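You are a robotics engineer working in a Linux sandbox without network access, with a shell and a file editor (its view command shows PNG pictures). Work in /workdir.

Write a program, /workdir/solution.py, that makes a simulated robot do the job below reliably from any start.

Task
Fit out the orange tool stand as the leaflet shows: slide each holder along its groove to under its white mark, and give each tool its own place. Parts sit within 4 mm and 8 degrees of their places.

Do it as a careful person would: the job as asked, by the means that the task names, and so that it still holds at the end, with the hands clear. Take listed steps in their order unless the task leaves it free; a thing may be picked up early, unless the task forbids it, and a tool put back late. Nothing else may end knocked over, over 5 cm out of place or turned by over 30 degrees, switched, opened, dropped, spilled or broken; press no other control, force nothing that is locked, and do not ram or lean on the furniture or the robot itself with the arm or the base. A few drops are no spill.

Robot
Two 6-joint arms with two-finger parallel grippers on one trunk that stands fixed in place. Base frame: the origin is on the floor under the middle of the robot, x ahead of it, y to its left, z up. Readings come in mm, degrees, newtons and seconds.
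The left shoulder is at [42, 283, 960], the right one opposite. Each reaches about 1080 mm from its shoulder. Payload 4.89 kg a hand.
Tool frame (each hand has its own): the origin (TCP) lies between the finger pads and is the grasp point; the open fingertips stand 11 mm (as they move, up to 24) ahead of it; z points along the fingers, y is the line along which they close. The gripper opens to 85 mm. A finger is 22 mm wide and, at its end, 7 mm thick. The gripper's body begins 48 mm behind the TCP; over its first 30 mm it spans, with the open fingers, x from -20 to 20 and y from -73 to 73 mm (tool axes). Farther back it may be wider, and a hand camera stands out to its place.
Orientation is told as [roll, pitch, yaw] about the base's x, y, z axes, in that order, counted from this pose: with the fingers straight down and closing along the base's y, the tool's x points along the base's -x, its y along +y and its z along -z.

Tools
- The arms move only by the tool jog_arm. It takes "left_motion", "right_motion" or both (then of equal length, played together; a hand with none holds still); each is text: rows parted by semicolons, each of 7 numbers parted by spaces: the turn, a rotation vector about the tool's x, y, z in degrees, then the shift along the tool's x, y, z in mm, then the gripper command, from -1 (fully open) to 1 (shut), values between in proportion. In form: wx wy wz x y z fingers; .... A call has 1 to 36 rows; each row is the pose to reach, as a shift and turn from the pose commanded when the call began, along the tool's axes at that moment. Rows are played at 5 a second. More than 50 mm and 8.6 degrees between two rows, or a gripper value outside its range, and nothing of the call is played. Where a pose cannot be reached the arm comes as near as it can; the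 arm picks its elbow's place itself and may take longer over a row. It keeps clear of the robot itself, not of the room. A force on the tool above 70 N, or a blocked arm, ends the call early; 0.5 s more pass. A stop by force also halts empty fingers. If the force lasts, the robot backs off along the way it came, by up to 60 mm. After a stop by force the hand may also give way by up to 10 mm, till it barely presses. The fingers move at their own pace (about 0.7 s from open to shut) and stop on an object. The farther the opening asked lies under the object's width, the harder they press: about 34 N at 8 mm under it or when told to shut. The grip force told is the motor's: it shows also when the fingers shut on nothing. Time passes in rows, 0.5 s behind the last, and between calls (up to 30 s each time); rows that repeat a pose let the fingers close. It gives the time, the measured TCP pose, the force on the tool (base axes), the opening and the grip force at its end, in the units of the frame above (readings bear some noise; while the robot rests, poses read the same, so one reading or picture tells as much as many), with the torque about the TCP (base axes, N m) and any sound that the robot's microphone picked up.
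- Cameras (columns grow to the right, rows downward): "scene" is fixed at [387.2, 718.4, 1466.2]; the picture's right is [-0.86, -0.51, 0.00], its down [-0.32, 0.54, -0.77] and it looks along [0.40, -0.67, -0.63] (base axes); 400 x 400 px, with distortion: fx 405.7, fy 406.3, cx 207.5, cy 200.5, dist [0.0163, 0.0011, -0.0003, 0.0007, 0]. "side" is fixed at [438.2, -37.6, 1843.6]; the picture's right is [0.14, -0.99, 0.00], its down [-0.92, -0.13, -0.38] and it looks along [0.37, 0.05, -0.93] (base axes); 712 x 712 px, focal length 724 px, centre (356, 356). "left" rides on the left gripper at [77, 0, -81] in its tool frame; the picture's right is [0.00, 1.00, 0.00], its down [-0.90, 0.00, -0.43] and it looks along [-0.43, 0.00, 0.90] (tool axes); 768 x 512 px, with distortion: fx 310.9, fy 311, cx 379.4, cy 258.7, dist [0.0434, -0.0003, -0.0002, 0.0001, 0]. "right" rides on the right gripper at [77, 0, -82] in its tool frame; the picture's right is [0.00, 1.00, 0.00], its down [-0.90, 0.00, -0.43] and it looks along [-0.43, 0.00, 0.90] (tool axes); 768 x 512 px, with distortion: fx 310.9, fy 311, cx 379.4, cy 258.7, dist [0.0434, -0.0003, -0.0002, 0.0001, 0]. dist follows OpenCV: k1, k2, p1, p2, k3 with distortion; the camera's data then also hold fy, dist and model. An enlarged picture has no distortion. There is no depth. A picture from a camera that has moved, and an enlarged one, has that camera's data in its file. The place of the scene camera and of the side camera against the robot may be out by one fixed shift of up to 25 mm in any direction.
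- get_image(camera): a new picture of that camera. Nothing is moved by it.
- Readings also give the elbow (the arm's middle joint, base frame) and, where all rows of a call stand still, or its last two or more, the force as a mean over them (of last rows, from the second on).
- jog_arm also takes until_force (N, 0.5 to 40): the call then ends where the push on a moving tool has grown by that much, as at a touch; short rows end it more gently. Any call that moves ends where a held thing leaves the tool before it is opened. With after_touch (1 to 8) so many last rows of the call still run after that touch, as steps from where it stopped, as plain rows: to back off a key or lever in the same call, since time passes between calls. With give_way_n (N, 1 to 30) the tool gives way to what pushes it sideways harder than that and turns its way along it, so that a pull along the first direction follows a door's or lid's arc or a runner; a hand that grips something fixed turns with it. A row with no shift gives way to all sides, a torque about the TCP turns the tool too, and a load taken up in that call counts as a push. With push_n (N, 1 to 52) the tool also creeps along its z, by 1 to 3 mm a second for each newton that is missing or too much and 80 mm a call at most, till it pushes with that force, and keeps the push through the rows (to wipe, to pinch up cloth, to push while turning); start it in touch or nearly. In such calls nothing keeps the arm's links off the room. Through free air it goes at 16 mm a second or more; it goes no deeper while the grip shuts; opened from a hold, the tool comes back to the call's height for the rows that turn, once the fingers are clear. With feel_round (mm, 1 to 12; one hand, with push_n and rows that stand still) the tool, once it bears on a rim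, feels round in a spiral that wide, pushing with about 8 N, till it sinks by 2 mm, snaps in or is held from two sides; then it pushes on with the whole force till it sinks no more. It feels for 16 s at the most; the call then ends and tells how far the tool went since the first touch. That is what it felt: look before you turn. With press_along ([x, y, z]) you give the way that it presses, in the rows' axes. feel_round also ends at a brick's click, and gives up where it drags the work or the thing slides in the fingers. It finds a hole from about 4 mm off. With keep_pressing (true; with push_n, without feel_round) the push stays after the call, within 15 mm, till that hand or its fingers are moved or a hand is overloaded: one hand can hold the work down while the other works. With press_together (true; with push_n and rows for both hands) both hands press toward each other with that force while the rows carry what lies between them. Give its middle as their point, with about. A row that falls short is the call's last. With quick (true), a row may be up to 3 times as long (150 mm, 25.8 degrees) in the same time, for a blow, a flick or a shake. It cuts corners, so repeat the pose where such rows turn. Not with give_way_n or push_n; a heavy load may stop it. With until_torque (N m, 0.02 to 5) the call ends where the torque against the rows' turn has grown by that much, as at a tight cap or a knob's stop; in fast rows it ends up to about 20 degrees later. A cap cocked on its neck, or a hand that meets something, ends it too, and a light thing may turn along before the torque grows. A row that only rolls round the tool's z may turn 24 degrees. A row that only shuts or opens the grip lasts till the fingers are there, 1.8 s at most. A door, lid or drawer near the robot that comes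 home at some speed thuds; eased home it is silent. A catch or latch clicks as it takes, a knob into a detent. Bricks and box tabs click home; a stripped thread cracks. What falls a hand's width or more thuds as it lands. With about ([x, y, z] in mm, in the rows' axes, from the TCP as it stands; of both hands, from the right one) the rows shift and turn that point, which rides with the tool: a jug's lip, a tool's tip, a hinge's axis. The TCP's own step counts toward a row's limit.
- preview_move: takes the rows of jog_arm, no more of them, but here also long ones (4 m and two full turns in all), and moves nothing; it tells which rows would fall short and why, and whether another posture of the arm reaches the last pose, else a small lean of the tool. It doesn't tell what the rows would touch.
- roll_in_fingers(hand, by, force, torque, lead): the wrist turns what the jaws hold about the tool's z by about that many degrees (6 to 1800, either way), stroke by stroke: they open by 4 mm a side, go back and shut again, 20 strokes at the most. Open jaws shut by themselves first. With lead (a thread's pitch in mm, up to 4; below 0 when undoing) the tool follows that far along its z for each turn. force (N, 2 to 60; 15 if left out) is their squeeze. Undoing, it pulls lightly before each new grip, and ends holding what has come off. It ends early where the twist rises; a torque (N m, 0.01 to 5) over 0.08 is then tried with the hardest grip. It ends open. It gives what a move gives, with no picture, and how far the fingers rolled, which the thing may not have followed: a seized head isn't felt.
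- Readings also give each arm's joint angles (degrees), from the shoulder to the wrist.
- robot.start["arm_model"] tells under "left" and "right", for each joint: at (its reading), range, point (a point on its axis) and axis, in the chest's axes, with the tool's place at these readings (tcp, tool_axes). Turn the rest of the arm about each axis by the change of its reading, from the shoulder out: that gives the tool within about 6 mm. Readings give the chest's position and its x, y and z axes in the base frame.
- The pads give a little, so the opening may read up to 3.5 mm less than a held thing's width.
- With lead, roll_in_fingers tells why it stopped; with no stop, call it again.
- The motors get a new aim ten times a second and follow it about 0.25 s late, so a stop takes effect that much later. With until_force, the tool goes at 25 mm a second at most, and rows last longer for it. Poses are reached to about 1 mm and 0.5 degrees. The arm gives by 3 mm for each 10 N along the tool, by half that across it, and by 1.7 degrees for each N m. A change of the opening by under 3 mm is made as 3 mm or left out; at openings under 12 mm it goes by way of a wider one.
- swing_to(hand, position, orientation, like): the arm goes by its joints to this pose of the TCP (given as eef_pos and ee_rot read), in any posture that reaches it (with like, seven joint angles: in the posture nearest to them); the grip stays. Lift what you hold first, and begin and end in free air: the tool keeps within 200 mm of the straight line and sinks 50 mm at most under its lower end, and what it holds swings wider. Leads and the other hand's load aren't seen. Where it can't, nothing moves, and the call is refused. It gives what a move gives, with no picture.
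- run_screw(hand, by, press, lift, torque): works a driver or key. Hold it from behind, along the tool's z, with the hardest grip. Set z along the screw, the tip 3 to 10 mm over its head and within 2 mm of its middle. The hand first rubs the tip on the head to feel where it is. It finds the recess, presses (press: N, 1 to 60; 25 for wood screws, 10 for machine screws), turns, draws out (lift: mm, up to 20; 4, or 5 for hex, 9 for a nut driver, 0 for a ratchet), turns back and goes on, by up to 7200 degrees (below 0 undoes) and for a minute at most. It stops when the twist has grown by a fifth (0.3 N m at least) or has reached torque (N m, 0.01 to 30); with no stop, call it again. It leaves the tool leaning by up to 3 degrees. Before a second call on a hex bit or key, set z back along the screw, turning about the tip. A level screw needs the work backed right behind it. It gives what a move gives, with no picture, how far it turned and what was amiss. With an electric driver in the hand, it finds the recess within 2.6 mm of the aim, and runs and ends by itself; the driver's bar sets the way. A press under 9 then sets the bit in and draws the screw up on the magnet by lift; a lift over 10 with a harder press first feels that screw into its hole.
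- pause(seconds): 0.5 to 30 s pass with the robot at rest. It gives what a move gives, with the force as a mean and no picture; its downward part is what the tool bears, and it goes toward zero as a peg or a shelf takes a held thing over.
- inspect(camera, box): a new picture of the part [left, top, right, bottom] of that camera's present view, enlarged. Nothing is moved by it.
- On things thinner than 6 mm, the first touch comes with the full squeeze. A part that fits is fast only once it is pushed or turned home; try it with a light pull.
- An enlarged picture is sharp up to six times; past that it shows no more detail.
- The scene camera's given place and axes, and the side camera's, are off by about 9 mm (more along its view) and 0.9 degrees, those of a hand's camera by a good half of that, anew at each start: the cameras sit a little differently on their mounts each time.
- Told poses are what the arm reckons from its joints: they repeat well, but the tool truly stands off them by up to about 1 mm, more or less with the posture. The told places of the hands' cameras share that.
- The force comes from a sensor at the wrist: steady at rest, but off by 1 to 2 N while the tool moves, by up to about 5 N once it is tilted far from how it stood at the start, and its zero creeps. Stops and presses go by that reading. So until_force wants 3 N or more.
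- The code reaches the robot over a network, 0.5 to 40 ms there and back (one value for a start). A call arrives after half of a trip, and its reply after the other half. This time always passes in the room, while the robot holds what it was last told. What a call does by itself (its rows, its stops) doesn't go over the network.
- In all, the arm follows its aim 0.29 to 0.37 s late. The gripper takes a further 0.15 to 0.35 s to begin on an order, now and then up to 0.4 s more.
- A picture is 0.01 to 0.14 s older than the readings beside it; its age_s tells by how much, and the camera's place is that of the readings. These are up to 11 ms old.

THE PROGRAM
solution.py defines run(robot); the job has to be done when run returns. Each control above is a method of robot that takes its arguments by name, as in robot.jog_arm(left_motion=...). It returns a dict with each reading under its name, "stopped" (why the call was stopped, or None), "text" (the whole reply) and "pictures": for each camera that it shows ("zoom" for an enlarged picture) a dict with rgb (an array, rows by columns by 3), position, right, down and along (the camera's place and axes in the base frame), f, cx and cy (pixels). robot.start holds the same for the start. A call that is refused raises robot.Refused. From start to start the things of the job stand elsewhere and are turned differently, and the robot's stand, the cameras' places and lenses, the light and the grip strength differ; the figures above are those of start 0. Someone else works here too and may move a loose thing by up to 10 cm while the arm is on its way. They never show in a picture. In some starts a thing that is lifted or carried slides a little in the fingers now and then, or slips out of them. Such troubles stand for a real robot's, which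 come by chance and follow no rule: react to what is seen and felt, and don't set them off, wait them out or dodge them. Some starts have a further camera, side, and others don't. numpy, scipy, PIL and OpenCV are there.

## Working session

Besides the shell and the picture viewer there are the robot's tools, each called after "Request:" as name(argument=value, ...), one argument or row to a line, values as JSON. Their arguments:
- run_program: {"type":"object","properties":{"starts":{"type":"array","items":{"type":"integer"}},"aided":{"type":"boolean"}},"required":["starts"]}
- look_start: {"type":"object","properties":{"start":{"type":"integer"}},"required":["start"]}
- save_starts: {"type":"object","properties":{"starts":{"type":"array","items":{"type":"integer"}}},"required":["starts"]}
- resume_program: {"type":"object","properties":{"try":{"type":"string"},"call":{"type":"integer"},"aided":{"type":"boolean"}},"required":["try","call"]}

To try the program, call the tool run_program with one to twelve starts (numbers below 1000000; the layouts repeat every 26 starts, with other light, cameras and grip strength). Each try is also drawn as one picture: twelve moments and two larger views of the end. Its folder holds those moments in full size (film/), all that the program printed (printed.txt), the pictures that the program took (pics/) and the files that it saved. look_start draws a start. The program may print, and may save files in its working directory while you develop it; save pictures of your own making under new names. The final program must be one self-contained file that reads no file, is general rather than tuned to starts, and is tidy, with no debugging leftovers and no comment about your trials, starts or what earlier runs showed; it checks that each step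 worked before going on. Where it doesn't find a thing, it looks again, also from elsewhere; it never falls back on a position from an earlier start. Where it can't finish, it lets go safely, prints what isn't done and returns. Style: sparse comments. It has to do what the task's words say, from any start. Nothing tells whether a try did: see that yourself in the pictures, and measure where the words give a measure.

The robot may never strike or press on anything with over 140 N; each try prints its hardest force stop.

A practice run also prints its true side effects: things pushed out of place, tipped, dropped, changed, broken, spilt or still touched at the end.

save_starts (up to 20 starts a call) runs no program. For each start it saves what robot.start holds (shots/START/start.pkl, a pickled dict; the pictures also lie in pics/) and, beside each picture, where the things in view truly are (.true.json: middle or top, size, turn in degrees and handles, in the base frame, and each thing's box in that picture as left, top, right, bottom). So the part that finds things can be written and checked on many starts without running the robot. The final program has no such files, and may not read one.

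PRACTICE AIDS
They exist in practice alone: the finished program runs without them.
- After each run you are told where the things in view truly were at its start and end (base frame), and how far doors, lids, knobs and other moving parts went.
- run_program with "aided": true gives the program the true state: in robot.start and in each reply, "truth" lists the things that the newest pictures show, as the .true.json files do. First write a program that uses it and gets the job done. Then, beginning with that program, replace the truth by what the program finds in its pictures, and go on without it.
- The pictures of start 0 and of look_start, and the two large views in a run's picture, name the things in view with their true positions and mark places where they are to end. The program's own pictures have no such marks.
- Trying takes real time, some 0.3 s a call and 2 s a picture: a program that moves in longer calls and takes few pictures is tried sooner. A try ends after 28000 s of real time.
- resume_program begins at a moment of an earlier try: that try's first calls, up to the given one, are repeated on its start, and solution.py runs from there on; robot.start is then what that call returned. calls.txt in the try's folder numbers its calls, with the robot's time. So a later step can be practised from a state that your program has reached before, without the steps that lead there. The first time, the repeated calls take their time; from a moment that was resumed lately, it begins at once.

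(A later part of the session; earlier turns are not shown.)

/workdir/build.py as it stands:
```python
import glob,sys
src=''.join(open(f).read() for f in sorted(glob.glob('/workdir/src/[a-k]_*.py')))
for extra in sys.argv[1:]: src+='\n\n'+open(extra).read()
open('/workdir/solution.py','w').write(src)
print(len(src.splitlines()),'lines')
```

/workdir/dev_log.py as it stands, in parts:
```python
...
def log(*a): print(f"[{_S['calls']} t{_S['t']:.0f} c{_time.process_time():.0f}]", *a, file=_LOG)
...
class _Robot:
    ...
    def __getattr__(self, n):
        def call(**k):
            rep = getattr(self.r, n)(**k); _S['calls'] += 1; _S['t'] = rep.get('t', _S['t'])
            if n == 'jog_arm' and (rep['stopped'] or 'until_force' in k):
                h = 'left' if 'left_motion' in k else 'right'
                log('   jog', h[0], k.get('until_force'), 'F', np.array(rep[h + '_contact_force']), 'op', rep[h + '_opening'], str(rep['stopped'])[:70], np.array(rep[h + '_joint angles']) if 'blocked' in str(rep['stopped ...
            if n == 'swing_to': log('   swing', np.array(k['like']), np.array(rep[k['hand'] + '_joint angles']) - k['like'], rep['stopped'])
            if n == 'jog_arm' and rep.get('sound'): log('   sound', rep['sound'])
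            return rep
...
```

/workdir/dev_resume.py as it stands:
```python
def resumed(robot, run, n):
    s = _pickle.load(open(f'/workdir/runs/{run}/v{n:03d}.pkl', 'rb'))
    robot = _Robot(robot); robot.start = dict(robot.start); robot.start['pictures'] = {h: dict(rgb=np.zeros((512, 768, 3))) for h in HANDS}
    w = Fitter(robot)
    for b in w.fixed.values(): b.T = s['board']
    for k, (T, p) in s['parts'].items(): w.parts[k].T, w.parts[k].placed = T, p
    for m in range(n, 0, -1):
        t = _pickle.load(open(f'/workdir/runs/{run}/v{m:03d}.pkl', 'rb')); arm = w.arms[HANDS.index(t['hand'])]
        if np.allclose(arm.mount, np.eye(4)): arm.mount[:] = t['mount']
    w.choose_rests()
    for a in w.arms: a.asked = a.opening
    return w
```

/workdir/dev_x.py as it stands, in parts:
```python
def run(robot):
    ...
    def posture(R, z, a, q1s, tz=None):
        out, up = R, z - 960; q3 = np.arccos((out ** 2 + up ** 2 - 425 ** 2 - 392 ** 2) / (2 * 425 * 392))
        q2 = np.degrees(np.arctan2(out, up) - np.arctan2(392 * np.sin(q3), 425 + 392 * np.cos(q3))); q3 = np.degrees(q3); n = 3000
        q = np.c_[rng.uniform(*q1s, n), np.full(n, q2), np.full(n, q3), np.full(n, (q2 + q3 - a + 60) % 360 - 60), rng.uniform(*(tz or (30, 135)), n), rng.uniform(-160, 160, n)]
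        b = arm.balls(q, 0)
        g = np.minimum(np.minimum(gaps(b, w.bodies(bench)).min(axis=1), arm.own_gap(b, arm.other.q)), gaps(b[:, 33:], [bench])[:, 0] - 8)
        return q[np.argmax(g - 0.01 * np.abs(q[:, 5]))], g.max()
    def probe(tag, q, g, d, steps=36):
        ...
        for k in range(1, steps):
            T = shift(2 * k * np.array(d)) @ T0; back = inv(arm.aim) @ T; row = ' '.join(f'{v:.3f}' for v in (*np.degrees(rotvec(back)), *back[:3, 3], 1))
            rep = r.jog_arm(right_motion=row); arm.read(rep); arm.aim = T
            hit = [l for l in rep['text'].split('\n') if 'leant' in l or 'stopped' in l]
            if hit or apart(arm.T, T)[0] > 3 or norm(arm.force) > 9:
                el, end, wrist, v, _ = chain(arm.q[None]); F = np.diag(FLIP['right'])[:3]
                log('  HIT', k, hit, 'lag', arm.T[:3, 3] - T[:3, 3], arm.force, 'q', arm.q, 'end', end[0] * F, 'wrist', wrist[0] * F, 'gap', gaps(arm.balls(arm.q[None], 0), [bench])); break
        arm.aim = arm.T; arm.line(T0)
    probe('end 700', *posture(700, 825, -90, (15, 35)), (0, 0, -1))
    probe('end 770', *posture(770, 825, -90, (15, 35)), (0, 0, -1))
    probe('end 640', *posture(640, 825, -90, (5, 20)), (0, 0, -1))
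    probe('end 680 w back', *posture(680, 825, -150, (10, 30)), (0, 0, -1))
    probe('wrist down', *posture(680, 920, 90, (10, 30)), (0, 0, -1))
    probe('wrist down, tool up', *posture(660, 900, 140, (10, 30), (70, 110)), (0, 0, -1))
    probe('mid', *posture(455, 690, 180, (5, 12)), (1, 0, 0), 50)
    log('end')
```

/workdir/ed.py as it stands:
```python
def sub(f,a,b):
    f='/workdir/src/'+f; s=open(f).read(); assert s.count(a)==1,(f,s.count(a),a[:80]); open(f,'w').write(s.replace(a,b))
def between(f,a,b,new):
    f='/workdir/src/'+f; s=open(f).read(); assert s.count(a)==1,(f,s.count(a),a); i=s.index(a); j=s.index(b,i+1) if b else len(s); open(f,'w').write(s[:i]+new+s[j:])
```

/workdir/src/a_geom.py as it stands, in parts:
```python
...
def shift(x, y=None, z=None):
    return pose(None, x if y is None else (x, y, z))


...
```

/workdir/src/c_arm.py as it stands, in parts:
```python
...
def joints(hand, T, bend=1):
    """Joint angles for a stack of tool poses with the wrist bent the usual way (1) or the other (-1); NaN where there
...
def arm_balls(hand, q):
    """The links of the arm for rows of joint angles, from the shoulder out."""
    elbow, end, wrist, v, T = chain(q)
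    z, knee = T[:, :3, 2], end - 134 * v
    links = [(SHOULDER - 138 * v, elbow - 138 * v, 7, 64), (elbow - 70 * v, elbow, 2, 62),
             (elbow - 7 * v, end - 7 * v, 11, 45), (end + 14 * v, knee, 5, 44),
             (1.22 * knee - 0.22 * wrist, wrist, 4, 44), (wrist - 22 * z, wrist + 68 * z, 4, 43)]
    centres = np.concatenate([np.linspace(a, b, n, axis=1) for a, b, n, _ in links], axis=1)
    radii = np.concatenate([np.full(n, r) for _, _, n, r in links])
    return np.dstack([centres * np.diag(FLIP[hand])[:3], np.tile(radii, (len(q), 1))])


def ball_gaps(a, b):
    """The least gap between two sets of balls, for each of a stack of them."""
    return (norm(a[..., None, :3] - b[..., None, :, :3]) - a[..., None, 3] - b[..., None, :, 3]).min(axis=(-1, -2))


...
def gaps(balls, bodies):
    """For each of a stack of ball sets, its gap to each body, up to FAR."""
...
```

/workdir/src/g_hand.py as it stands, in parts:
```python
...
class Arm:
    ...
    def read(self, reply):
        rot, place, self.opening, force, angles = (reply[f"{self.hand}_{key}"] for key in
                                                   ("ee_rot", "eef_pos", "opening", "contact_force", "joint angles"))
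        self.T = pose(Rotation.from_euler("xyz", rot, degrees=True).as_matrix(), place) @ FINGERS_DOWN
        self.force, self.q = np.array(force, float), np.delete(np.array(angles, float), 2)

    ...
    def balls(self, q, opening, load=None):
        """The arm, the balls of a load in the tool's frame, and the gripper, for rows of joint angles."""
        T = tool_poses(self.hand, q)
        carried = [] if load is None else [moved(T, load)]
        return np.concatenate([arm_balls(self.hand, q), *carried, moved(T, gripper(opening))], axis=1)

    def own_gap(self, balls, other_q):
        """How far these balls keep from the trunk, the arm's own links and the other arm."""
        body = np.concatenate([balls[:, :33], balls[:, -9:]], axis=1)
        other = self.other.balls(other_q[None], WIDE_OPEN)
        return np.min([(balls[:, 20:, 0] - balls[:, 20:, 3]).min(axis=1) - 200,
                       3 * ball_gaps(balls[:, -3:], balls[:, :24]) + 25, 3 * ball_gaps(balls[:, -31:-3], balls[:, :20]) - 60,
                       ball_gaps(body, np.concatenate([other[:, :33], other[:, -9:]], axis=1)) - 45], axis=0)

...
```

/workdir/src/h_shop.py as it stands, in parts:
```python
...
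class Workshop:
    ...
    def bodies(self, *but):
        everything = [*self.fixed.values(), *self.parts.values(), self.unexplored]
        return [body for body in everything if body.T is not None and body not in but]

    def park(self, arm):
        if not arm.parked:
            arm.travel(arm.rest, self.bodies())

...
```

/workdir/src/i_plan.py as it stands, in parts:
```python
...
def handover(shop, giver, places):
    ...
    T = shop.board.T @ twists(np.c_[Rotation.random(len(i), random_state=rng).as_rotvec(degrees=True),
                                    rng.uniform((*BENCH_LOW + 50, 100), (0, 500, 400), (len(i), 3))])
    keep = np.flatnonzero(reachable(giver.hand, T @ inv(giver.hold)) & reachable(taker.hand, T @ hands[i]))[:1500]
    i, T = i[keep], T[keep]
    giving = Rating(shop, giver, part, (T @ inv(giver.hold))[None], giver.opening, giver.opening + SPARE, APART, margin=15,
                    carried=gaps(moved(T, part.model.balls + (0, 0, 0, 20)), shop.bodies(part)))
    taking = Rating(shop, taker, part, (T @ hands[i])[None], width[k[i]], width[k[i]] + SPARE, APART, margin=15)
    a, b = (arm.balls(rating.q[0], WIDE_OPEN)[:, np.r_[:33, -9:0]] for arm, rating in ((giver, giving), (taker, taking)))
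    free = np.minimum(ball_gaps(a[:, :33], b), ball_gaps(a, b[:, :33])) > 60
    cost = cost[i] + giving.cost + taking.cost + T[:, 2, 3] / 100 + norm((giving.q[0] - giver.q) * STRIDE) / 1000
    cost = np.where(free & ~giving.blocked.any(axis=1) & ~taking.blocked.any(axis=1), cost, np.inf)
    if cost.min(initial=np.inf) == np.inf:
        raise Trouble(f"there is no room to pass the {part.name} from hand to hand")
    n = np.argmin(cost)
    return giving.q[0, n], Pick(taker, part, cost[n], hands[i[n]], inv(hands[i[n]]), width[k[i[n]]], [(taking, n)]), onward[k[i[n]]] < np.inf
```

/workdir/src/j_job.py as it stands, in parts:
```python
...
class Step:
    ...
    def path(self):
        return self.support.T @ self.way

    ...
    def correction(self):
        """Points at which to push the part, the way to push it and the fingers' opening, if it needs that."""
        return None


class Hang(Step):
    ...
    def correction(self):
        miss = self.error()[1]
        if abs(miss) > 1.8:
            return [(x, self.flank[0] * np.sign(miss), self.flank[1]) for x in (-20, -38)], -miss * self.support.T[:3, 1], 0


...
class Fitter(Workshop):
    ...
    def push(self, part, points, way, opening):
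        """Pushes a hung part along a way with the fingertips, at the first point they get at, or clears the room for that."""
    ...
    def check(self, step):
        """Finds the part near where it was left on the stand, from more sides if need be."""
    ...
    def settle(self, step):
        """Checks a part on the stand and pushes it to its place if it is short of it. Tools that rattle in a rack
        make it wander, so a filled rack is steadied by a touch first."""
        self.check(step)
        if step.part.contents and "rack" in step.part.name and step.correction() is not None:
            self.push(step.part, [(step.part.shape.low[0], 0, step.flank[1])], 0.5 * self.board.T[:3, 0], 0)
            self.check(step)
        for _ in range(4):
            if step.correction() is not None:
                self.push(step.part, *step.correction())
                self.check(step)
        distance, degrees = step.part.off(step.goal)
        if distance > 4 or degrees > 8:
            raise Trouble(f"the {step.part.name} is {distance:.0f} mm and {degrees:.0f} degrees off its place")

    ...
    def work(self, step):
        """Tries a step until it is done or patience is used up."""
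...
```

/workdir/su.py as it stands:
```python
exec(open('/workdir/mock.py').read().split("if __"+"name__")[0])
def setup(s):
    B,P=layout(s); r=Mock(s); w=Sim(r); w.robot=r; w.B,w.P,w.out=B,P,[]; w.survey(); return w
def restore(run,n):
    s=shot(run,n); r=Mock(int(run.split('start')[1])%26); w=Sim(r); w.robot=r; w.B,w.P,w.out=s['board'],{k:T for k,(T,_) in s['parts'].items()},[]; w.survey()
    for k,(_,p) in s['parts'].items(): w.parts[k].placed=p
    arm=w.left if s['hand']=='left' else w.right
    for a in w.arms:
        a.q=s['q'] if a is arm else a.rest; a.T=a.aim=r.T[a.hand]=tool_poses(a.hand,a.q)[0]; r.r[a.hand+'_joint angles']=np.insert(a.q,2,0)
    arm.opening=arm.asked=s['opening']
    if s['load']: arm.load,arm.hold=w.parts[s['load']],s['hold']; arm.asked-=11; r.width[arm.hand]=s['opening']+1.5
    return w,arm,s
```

```bash
cd /workdir; cat runs/029_start9/log.txt | cut -c1-400
```

```text
[0 t0 c1] PROBE end 700 [ 23.45  72.95  58.53 221.48  40.79   0.01] 22.0
[12 t918 c2]   HIT 11 ['the right forearm leant on something, up to 11 N'] lag [-0.2 -0.1  1.3] [-0.8  0.   1.8] q [ 23.5  74.9  57.7 221.8  41.   -0.9] end [ 700.91 -141.32  805.38] wrist [648.76 -17.88 905.37] gap [[0.14]]
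[13 t919 c3] PROBE end 770 [ 23.51  83.74  33.81 207.56  30.07   0.09] 22.0
[25 t931 c3]   HIT 11 ['the right forearm leant on something, up to 11 N'] lag [0.7 0.5 1.4] [-0.4 -0.1  2.8] q [ 23.5  86.3  31.6 208.3  30.2   0.4] end [ 766.64 -112.74  804.  ] wrist [712.57   9.86 904.  ] gap [[-1.24]]
[26 t932 c4] PROBE end 640 [ 15.81  66.8   73.7  230.49  34.5    0.51] 22.0
[36 t944 c4]   HIT 9 ['the right forearm leant on something, up to 13 N'] lag [0.  0.4 1.8] [-1.1  0.2  2.5] q [ 15.9  68.8  72.7 232.   34.7   1. ] end [ 675.77 -244.59  806.91] wrist [ 638.22 -115.96  906.9 ] gap [[1.68]]
[37 t945 c4] PROBE end 680 w back [ 11.26  70.7   63.95 284.65  35.29   0.05] 22.0
[38 t948 c4] the arm was stopped on its way
[38 t948 c5] PROBE wrist down [25.7  61.36 67.09 38.45 81.42  0.09] 22.0
[62 t976 c5]   HIT 22 ['the right wrist leant on something, up to 17 N'] lag [0.1 0.4 1.2] [ 0.  -1.4  2.9] q [25.7 65.3 66.  41.8 81.1  0.3] end [ 673.28 -124.85  878.87] wrist [615.96  -3.72 778.88] gap [[-4.36]]
[63 t977 c5] PROBE wrist down, tool up [ 13.14  61.04  71.65  -7.31 103.21   0.07] 22.0
[83 t997 c5]   HIT 19 ['the right wrist leant on something, up to 7 N'] lag [-0.3  0.8  0.5] [-2.5 -1.   1. ] q [ 13.3  64.6  70.8  -4.5 103.2   0.1] end [ 701.48 -268.36  863.18] wrist [ 596.21 -155.55  798.77] gap [[0.16]]
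[84 t998 c6] PROBE mid [11.37 73.72 99.39 -6.89 33.9  -0.02] 22.0
[105 t1020 c6]   HIT 20 ['the right forearm leant on something, up to 21 N'] lag [-1.2  0.7 -0.1] [-2.9 -0.6  2.2] q [ 10.5  74.3  93.5 -10.9  34.1   1.7] end [ 543.75 -330.34  691.86] wrist [ 421.03 -216.81  689.59] gap [[6.5]]
[106 t1022 c6] end
```

```bash
cd /workdir && python3 - <<'E'
s=open('dev_x.py').read()
i=s.index("    probe('end 700'"); j=s.index("    log('end')")
s=s[:i]+'''    probe('end 770 a0', *posture(770, 815, 0, (15, 35)), (0, 0, -1))
    probe('end 700 a0', *posture(700, 815, 0, (15, 35)), (0, 0, -1))
    probe('end 600 a0', *posture(600, 815, 0, (5, 12)), (0, 0, -1))
    probe('end 600 a180', *posture(600, 815, 180, (5, 12)), (0, 0, -1))
    probe('end 700 a180', *posture(700, 815, 180, (15, 35)), (0, 0, -1))
    probe('mid 620', *posture(470, 620, 180, (8, 12)), (1, 0, 0), 50)
    probe('end side', *posture(462, 725, 180, (8, 12)), (1, 0, 0), 50)
    probe('cap side', *posture(670, 725, 180, (47, 50)), (1, 0, 0), 50)
'''+s[j:]
open('dev_x.py','w').write(s)
E
python3 build.py dev_log.py dev_resume.py dev_x.py
```

```text
2294 lines
```

Request:
resume_program(
  try="025_start9",
  call=414,
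)

```text
start 9: the program ran to its end; ended at 993 s after 75 calls; force stops 0; side effects: ts file does not stay where it was left; picture: runs/030_start9/film.png
truly, at the start (base frame, mm): beech tool rack middle [756.0, 267.0, 766.0], turned 78.0 degrees; walnut centre rack middle [690.0, 393.0, 766.0], turned 166.0 degrees; slatwall peg middle [799.0, -20.0, 763.0], turned -109.0 degrees; slatwall peg middle [763.0, -128.0, 763.0], turned -113.0 degrees; black slatwall pocket middle [653.0, -225.0, 766.0], turned 163.0 degrees; red bradawl middle [713.0, 51.0, 751.0], turned -90.0 degrees; green scriber middle [703.0, 154.0, 751.0], turned -84.0 degrees; blue file middle [702.0, 99.0, 751.0], turned -91.0 degrees; silver cone centre middle [954.0, 86.0, 780.0], turned -6.0 degrees; black cup centre middle [689.0, 267.0, 779.0], turned -77.0 degrees; gold ring centre middle [953.0, 407.0, 777.0], turned 65.0 degrees; small sanding disc middle [783.0, -365.0, 795.0], turned -90.0 degrees; yellow tape roll middle [665.0, -360.0, 752.0], turned -43.0 degrees; small cork block middle [850.0, -296.0, 754.0], turned 28.0 degrees
truly, at the end (base frame, mm): beech tool rack middle [859.0, 168.0, 933.0], turned -90.0 degrees; walnut centre rack middle [859.0, 71.0, 855.0], turned -90.0 degrees; slatwall peg middle [850.0, -178.0, 933.0], turned -90.0 degrees; slatwall peg middle [850.0, -74.0, 933.0], turned -90.0 degrees; black slatwall pocket middle [859.0, -125.0, 777.0], turned -90.0 degrees; red bradawl middle [849.0, 207.0, 936.0], turned 88.0 degrees; green scriber middle [850.0, 169.0, 929.0], turned 89.0 degrees; blue file middle [849.0, 131.0, 924.0], turned 100.0 degrees; silver cone centre middle [850.0, 109.0, 858.0], turned 144.0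 degrees; black cup centre middle [849.0, 70.0, 857.0], turned 135.0 degrees; gold ring centre middle [850.0, 33.0, 855.0], turned -50.0 degrees; small sanding disc middle [866.0, -74.0, 916.0], turned -97.0 degrees; yellow tape roll middle [858.0, -178.0, 903.0], turned 88.0 degrees; small cork block middle [858.0, -125.0, 789.0], turned -90.0 degrees
```

```bash
cd /workdir; cat runs/030_start9/log.txt | cut -c1-400
```

```text
[0 t0 c2] PROBE end 770 a0 [ 18.88  84.88  32.94 117.82  33.01 -85.  ] -47.925184456475336
[0 t0 c2] PROBE end 700 a0 [ 34.94  74.    57.97 131.97  31.47  -4.27] -26.226729685062036
[0 t0 c3] PROBE end 600 a0 [  7.64  64.63  81.94 146.56  32.93 -82.41] -48.38906635004605
[0 t0 c3] PROBE end 600 a180 [  5.44  64.63  81.94 -33.44  35.29   0.05] 22.0
[8 t920 c3]   HIT 6 ['the right forearm leant on something, up to 17 N'] lag [-0.2  0.2  2.3] [-2.1 -0.6  2.3] q [  5.4  65.6  81.4 -33.   34.9   0.1] end [ 657.87 -363.48  806.81] wrist [ 545.71 -239.49  806.81] gap [[22.59]]
[9 t921 c4] PROBE end 700 a180 [ 30.7   74.    57.97 -48.03  81.42   0.09] 22.0
[15 t928 c4]   HIT 5 ['the right forearm leant on something, up to 8 N'] lag [-0.7  0.   0.6] [-3.5 -1.1  1.5] q [ 30.7  75.1  57.1 -47.6  81.5   0. ] end [662.85 -62.06 805.97] wrist [508.45   2.11 805.62] gap [[21.73]]
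[16 t929 c4] PROBE mid 620 [10.63 83.37 89.62 -7.01 95.05  0.07] 22.0
[36 t952 c5]   HIT 19 ['the right forearm leant on something, up to 15 N'] lag [ 0.2  0.2 -0.5] [-3.6 -0.3  1. ] q [  9.7  84.3  83.4 -12.4  95.1   1.2] end [ 559.17 -334.68  619.21] wrist [ 438.02 -219.44  619.38] gap [[6.8]]
[37 t953 c5] PROBE end side [ 11.64  69.1  101.36  -9.54  33.9   -0.02] 22.0
[52 t968 c5]   HIT 14 ['the right forearm leant on something, up to 29 N'] lag [-1.   1.5  0.1] [-1.9 -1.6  2.7] q [ 11.   69.7  97.  -12.1  34.1   1.3] end [ 539.8  -326.74  725.96] wrist [ 416.09 -214.27  723.87] gap [[10.32]]
[53 t970 c6] PROBE cap side [ 48.91  80.97  59.36 -39.68  77.67   0.01] 22.0
[74 t991 c6]   HIT 20 ['the right forearm leant on something, up to 15 N'] lag [ 0.2 -0.4  0.5] [-4.2 -1.2  0.7] q [ 45.8  82.9  53.9 -42.6  77.3   3.1] end [541.1   74.73 726.77] wrist [375.32  96.46 725.73] gap [[1.29]]
[75 t992 c6] end
```

```bash
cd /workdir && cat > /tmp/e.py <<'E'
import sys; sys.path.insert(0,'/workdir')
from ed import *
sub('c_arm.py','(elbow - 7 * v, end - 7 * v, 11, 45)','(elbow - 7 * v, 1.04 * end - 0.04 * elbow - 7 * v, 11, 55)')
sub('g_hand.py','3 * ball_gaps(balls[:, -3:], balls[:, :24]) + 25, 3 * ball_gaps(balls[:, -31:-3], balls[:, :20]) - 60,','3 * ball_gaps(balls[:, -3:], balls[:, :24]) + 35, 3 * ball_gaps(balls[:, -31:-3], balls[:, :20]) - 30,')
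sub('g_hand.py','other[:, -9:]], axis=1)) - 45]','other[:, -9:]], axis=1)) - 35]')
sub('i_plan.py','ball_gaps(a, b[:, :33])) > 60','ball_gaps(a, b[:, :33])) > 50')
between('j_job.py','''        """Checks a part on the stand and pushes it''','''        distance, degrees = step.part.off''','''        """Checks a part on the stand and pushes it to its place if it is short of it. Tools that rattle in a rack
        make it wander, so a filled rack is steadied by a touch first."""
        self.check(step)
        for _ in range(4):
            if step.correction() is not None and step.part.contents and "rack" in step.part.name:
                self.push(step.part, [(step.part.shape.low[0], 0, step.flank[1])], 2 * self.board.T[:3, 0], 0)
                self.check(step)
            if step.correction() is not None:
                self.push(step.part, *step.correction())
                self.check(step)
''')
s=open('/workdir/dev_log.py').read()
s=s.replace("""            if n == 'swing_to':""","""            for line in rep['text'].split('\\n'):
                if 'leant' in line or 'struck' in line or 'microphone' in line or 'sound' in line: log('   TEXT', line)
            if n == 'swing_to':""")
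open('/workdir/dev_log.py','w').write(s)
E
python3 /tmp/e.py; cat > t35.py <<'E'
exec(open('/workdir/su.py').read())
w,arm,s=restore('025_start25',37); g=w.parts['gold centre']
for d in 0,30,60:
    T=arm.T@shift(0,0,d); q=joints('right',T,np.sign(arm.q[4])); b=arm.balls(q,39); G=gaps(b[:,:33],w.bodies(g)); print(q,{x.name:G[:,i].round() for i,x in enumerate(w.bodies(g)) if G[:,i].min()<30})
E
python3 t35.py; (./mall.sh 9 13 18 20 25 0 > /tmp/mall_out.txt 2>&1 &); sleep 270; cat /tmp/mall_out.txt
```

```text
[[-20.   69.7  26.2 117.3  81.7 166.8]] {}
[[-19.72  74.5   20.5  116.44  81.8  167.06]] {'posts': array([29.]), 'shelf': array([26.])}
[[-19.45  81.05  11.05 113.57  81.9  167.32]] {'board': array([-15.]), 'posts': array([-6.]), 'shelf': array([13.])}
9 59s sim519 calls245 cork:r1 >[  22 -396] pocket:r3 cork:r2 walnut:l3 push gold:l2 black:l5 silver:l14 >[-216  382] silver:l4 beech:l4 push blue:l5 green:l3 red:l3 inner:r5 outer:r4 tape:r2 disc:r2 push  LEFT []
13 36s sim496 calls247 cork:r1 >[-218 -340] pocket:r3 >[  59 -387] pocket:r3 cork:r2 walnut:l3 push gold:l3 black:l5 silver:l4 beech:l1 H:r15 f blue:r2 green:l4 red:l5 inner:r5 outer:r5 tape:r2 disc:r4 push  LEFT []
18 99s sim547 calls266 cork:r1 >[-218 -217] pocket:l5 cork:l2 walnut:l1 H:r36 H:l15 f push gold:l2 black:l1 >[-229  341] black:l5 silver:l4 beech:l1 H:r34 H:l13 blue:l2 green:l4 red:l4 inner:l4 outer:l4 tape:l2 disc:l2 push  LEFT []
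20 67s sim487 calls242 cork:r1 >[-216 -246] pocket:r18 >[  64 -384] pocket:r3 cork:r2 walnut:l2 push gold:l2 black:l5 silver:l4 beech:l2 push blue:l2 green:l4 red:l3 inner:l5 outer:l4 tape:l2 disc:r3 push  LEFT []
25 84s sim572 calls273 cork:l1 >[-220 -209] pocket:l3 cork:l2 walnut:r2 H:l37 H:r16 f gold:r7 >[-222 -204] gold:r2 black:r5 silver:r4 beech:r5 H:l39 H:r15 f red:r3 green:r4 blue:r4 inner:l4 outer:l4 tape:r4 disc:r2 push  LEFT []
0 59s sim509 calls250 cork:r1 >[ 105 -394] outer:r3 >[   2 -398] pocket:r3 cork:r2 walnut:l2 push gold:l2 black:l5 silver:l4 beech:l1 >[-175  353] beech:l2 push blue:l2 green:l4 red:l4 inner:r5 outer:r4 tape:r2 disc:r2 push  LEFT []
```

```bash
cd /workdir && cat > dev_x.py <<'E'
def run(robot):
    w = resumed(robot, '025_start9', 83)
    for n in 'walnut rack', 'silver centre', 'beech rack', 'walnut rack': w.work(w.step_of[w.parts[n]])
    for a in w.arms: w.park(a)
    log('end')
E
python3 build.py dev_log.py dev_resume.py dev_x.py; grep -n "1.04 \* end" src/c_arm.py; grep -n "TEXT" dev_log.py
```

```text
2269 lines
105:             (elbow - 7 * v, 1.04 * end - 0.04 * elbow - 7 * v, 11, 55), (end + 14 * v, knee, 5, 44),
16:                if 'leant' in line or 'struck' in line or 'microphone' in line or 'sound' in line: log('   TEXT', line)
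```

Request:
resume_program(
  try="025_start9",
  call=414,
)

```text
start 9: the program ran to its end; ended at 1163 s after 146 calls; force stops 0; side effects: none; picture: runs/031_start9/film.png
truly, at the start (base frame, mm): beech tool rack middle [756.0, 267.0, 766.0], turned 78.0 degrees; walnut centre rack middle [690.0, 393.0, 766.0], turned 166.0 degrees; slatwall peg middle [799.0, -20.0, 763.0], turned -109.0 degrees; slatwall peg middle [763.0, -128.0, 763.0], turned -113.0 degrees; black slatwall pocket middle [653.0, -225.0, 766.0], turned 163.0 degrees; red bradawl middle [713.0, 51.0, 751.0], turned -90.0 degrees; green scriber middle [703.0, 154.0, 751.0], turned -84.0 degrees; blue file middle [702.0, 99.0, 751.0], turned -91.0 degrees; silver cone centre middle [954.0, 86.0, 780.0], turned -6.0 degrees; black cup centre middle [689.0, 267.0, 779.0], turned -77.0 degrees; gold ring centre middle [953.0, 407.0, 777.0], turned 65.0 degrees; small sanding disc middle [783.0, -365.0, 795.0], turned -90.0 degrees; yellow tape roll middle [665.0, -360.0, 752.0], turned -43.0 degrees; small cork block middle [850.0, -296.0, 754.0], turned 28.0 degrees
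truly, at the end (base frame, mm): beech tool rack middle [859.0, 161.0, 933.0], turned -90.0 degrees; walnut centre rack middle [859.0, 37.0, 855.0], turned -90.0 degrees; slatwall peg middle [850.0, -178.0, 933.0], turned -90.0 degrees; slatwall peg middle [850.0, -74.0, 933.0], turned -90.0 degrees; black slatwall pocket middle [859.0, -125.0, 777.0], turned -90.0 degrees; red bradawl middle [848.0, 199.0, 936.0], turned 89.0 degrees; green scriber middle [850.0, 162.0, 929.0], turned 89.0 degrees; blue file middle [850.0, 124.0, 924.0], turned 99.0 degrees; silver cone centre middle [850.0, 75.0, 857.0], turned 94.0 degrees; black cup centre middle [850.0, 37.0, 857.0], turned 61.0 degrees; gold ring centre middle [850.0, 0.0, 855.0], turned 49.0 degrees; small sanding disc middle [866.0, -74.0, 916.0], turned -97.0 degrees; yellow tape roll middle [858.0, -178.0, 903.0], turned 88.0 degrees; small cork block middle [858.0, -125.0, 789.0], turned -90.0 degrees
```

```bash
cd /workdir; d=$(ls -d runs/*_start9 | tail -1); echo $d; grep -v "board\|look" $d/log.txt | cut -c1-200
```

```text
runs/031_start9
[0 t0 c1] DO walnut rack
[1 t0 c1]   holder walnut rack 15.5 14 0.53 best 0.85/148
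[1 t0 c1]  check walnut rack [-0.   15.53 -0.  ] [15.53  0.  ] 0.50/169
[1 t0 c1]  push walnut rack [2. 0. 0.]
[5 t910 c2]    jog r 12 F [-1.3 -0.2 -0.4] op 0.0 stopped in row 5 (right hand): the force on the tool changed by as muc 
[7 t912 c2]   pushed [0. 0. 0.]
[9 t914 c3]   holder walnut rack 28.4 14 0.44 best 0.82/152
[9 t914 c3]  check walnut rack [-0.   28.39 -0.  ] [28.39  0.  ] 0.48/135
[9 t914 c3]  push walnut rack [  0.03 -28.39  -0.  ]
[9 t914 c3]  push walnut rack [  0.03 -28.39  -0.  ]
[13 t924 c4]    jog r 12 F [-1.6  7.3  1. ] op 0.0 None 
[15 t926 c4]   pushed [  0.02 -26.84  -0.  ]
[15 t926 c4]   pushed [  0.02 -26.84  -0.  ]
[17 t928 c4]   holder walnut rack 4.5 1 0.83 best 0.83/106
[17 t928 c4]  check walnut rack [-0.    4.49 -0.  ] [4.49 0.  ] 0.83/106
[17 t928 c4]  push walnut rack [2. 0. 0.]
[21 t938 c5]    jog r 12 F [-8.7 -0.2  0.4] op 0.0 None 
[23 t940 c5]   pushed [0.02 0.   0.  ]
[25 t942 c6]   holder walnut rack 4.1 1 0.80 best 0.80/147
[25 t942 c6]  check walnut rack [-0.    4.06 -0.  ] [4.06 0.  ] 0.80/147
[25 t942 c6]  push walnut rack [ 0.   -4.06 -0.  ]
[25 t942 c6]  push walnut rack [ 0.   -4.06 -0.  ]
[29 t952 c7]    jog r 12 F [-2.2  5.3 -0.3] op 0.0 None 
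[31 t954 c7]   pushed [ 0.   -2.34 -0.  ]
[31 t954 c7]   pushed [ 0.   -2.34 -0.  ]
[33 t956 c7]   holder walnut rack 4.1 1 0.86 best 0.86/111
[33 t956 c7]  check walnut rack [-0.   4.1 -0. ] [4.1 0. ] 0.86/111
[33 t956 c7]  push walnut rack [2. 0. 0.]
[37 t965 c8]    jog r 12 F [-7.7 -0.7  0. ] op 0.0 None 
[39 t967 c8]   pushed [0.02 0.   0.  ]
[41 t969 c8]   holder walnut rack 3.8 1 0.88 best 0.88/134
[41 t969 c8]  check walnut rack [-0.    3.78 -0.  ] [3.78 0.  ] 0.88/134
[41 t969 c8]  push walnut rack [ 0.   -3.78 -0.  ]
[41 t969 c9]  push walnut rack [ 0.   -3.78 -0.  ]
[45 t977 c10]    jog r 12 F [-1.   5.1 -0.3] op 0.0 None 
[47 t980 c10]   pushed [ 0.   -1.96 -0.  ]
[47 t980 c10]   pushed [ 0.   -1.96 -0.  ]
[49 t982 c10]   holder walnut rack 4.0 1 0.87 best 0.87/112
[49 t982 c10]  check walnut rack [-0.    3.99 -0.  ] [3.99 0.  ] 0.87/112
[49 t982 c10]  push walnut rack [2. 0. 0.]
[53 t992 c11]    jog r 12 F [-7.5  0.  -0.7] op 0.0 None 
[55 t994 c11]   pushed [0.12 0.   0.  ]
[57 t996 c11]   holder walnut rack 3.4 1 0.81 best 0.81/147
[57 t996 c11]  check walnut rack [-0.    3.43 -0.  ] [3.43 0.  ] 0.81/147
[57 t996 c11]  push walnut rack [ 0.   -3.43 -0.  ]
[57 t996 c12]  push walnut rack [ 0.   -3.43 -0.  ]
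[61 t1006 c13]    jog r 12 F [-1.6  4.6  0.3] op 0.0 None 
[63 t1008 c13]   pushed [ 0.   -1.81 -0.  ]
[63 t1008 c13]   pushed [ 0.   -1.81 -0.  ]
[65 t1010 c13]   holder walnut rack 3.9 1 0.87 best 0.87/111
[65 t1010 c13]  check walnut rack [-0.    3.91 -0.  ] [3.91 0.  ] 0.87/111
[65 t1010 c13] DO silver centre
[66 t1010 c13]   holder walnut rack 3.8 1 0.90 best 0.90/108
[66 t1010 c13]  check silver centre [-0.61  0.08  0.47] [0.78 0.64] 0.82/65
[66 t1010 c13] DO beech rack
[68 t1014 c13]   holder beech rack 1.9 1 0.80 best 0.80/129
[68 t1014 c13]  check beech rack [-0.    1.86 -0.  ] [1.86 0.  ] 0.80/129
[68 t1014 c13]  push beech rack [2. 0. 0.]
[73 t1026 c15]    jog r 12 F [-9.3 -0.6  0.2] op 0.0 None 
[75 t1028 c15]   pushed [0.3 0.  0. ]
[77 t1030 c15]   holder beech rack 2.5 1 0.79 best 0.79/182
[77 t1030 c15]  check beech rack [-0.    2.49 -0.  ] [2.49 0.  ] 0.79/182
[77 t1030 c15]  push beech rack [ 0.   -2.49 -0.  ]
[82 t1046 c16]    jog l 12 F [-3.3  5.3  0.1] op 0.0 None 
[84 t1049 c16]   pushed [ 0.   -1.38 -0.  ]
[86 t1051 c16]   holder beech rack 1.7 1 0.89 best 0.89/123
[86 t1051 c16]  check beech rack [-0.    1.66 -0.  ] [1.66 0.  ] 0.89/123
[86 t1051 c16] DO walnut rack
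[88 t1055 c16]   holder walnut rack 3.8 1 0.85 best 0.85/151
[88 t1055 c16]  check walnut rack [-0.    3.83 -0.  ] [3.83 0.  ] 0.85/151
[88 t1055 c16]  push walnut rack [2. 0. 0.]
[93 t1066 c17]    jog l 12 F [-6.6  1.7 -0.5] op 0.0 None 
[95 t1069 c17]   pushed [0.32 0.   0.  ]
[97 t1071 c18]   holder walnut rack 3.4 1 0.79 best 0.79/146
[97 t1071 c18]  check walnut rack [-0.    3.37 -0.  ] [3.37 0.  ] 0.79/146
[97 t1071 c18]  push walnut rack [ 0.   -3.37 -0.  ]
[97 t1071 c18]  push walnut rack [ 0.   -3.37 -0.  ]
[101 t1080 c19]    jog l 12 F [-3.5  8.1  0.3] op 0.0 None 
[103 t1083 c19]   pushed [ 0.   -1.45 -0.  ]
[103 t1083 c19]   pushed [ 0.   -1.45 -0.  ]
[105 t1085 c19]   holder walnut rack 3.7 1 0.84 best 0.84/110
[105 t1085 c19]  check walnut rack [-0.    3.74 -0.  ] [3.74 0.  ] 0.84/110
[105 t1085 c19]  push walnut rack [2. 0. 0.]
[109 t1094 c20]    jog l 12 F [-7.7  1.9 -1.1] op 0.0 None 
[111 t1097 c20]   pushed [0.12 0.   0.  ]
[113 t1099 c21]   holder walnut rack 3.1 1 0.79 best 0.79/146
[113 t1099 c21]  check walnut rack [-0.    3.07 -0.  ] [3.07 0.  ] 0.79/146
[113 t1099 c21]  push walnut rack [ 0.   -3.07 -0.  ]
[113 t1099 c21]  push walnut rack [ 0.   -3.07 -0.  ]
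[117 t1107 c22]    jog l 12 F [-2.6  5.7  0.5] op 0.0 None 
[119 t1110 c22]   pushed [ 0.   -0.95 -0.  ]
[119 t1110 c22]   pushed [ 0.   -0.95 -0.  ]
[121 t1114 c22]   holder walnut rack 3.5 1 0.89 best 0.89/152
[121 t1114 c22]  check walnut rack [-0.    3.52 -0.  ] [3.52 0.  ] 0.89/152
[121 t1114 c22]  push walnut rack [2. 0. 0.]
[125 t1124 c24]    jog l 12 F [-7.   0.9 -0.1] op 0.0 None 
[127 t1126 c24]   pushed [0.02 0.   0.  ]
[129 t1128 c24]   holder walnut rack 3.0 1 0.78 best 0.78/145
[129 t1128 c24]  check walnut rack [-0.    2.98 -0.  ] [2.98 0.  ] 0.78/145
[129 t1128 c24]  push walnut rack [ 0.   -2.98 -0.  ]
[129 t1128 c25]  push walnut rack [ 0.   -2.98 -0.  ]
[133 t1136 c25]    jog l 12 F [-1.   5.8 -0.5] op 0.0 None 
[135 t1139 c25]   pushed [ 0.   -2.16 -0.  ]
[135 t1139 c25]   pushed [ 0.   -2.16 -0.  ]
[137 t1142 c25]   holder walnut rack 2.3 1 0.87 best 0.87/155
[137 t1142 c25]  check walnut rack [-0.    2.29 -0.  ] [2.29 0.  ] 0.87/155
[137 t1142 c25]  push walnut rack [2. 0. 0.]
[141 t1152 c27]    jog l 12 F [-6.8  0.9 -0.1] op 0.0 None 
[143 t1155 c27]   pushed [0.22 0.   0.  ]
[145 t1156 c27]   holder walnut rack 1.6 1 0.78 best 0.78/146
[145 t1156 c27]  check walnut rack [-0.    1.61 -0.  ] [1.61 0.  ] 0.78/146
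[146 t1163 c27] end
```

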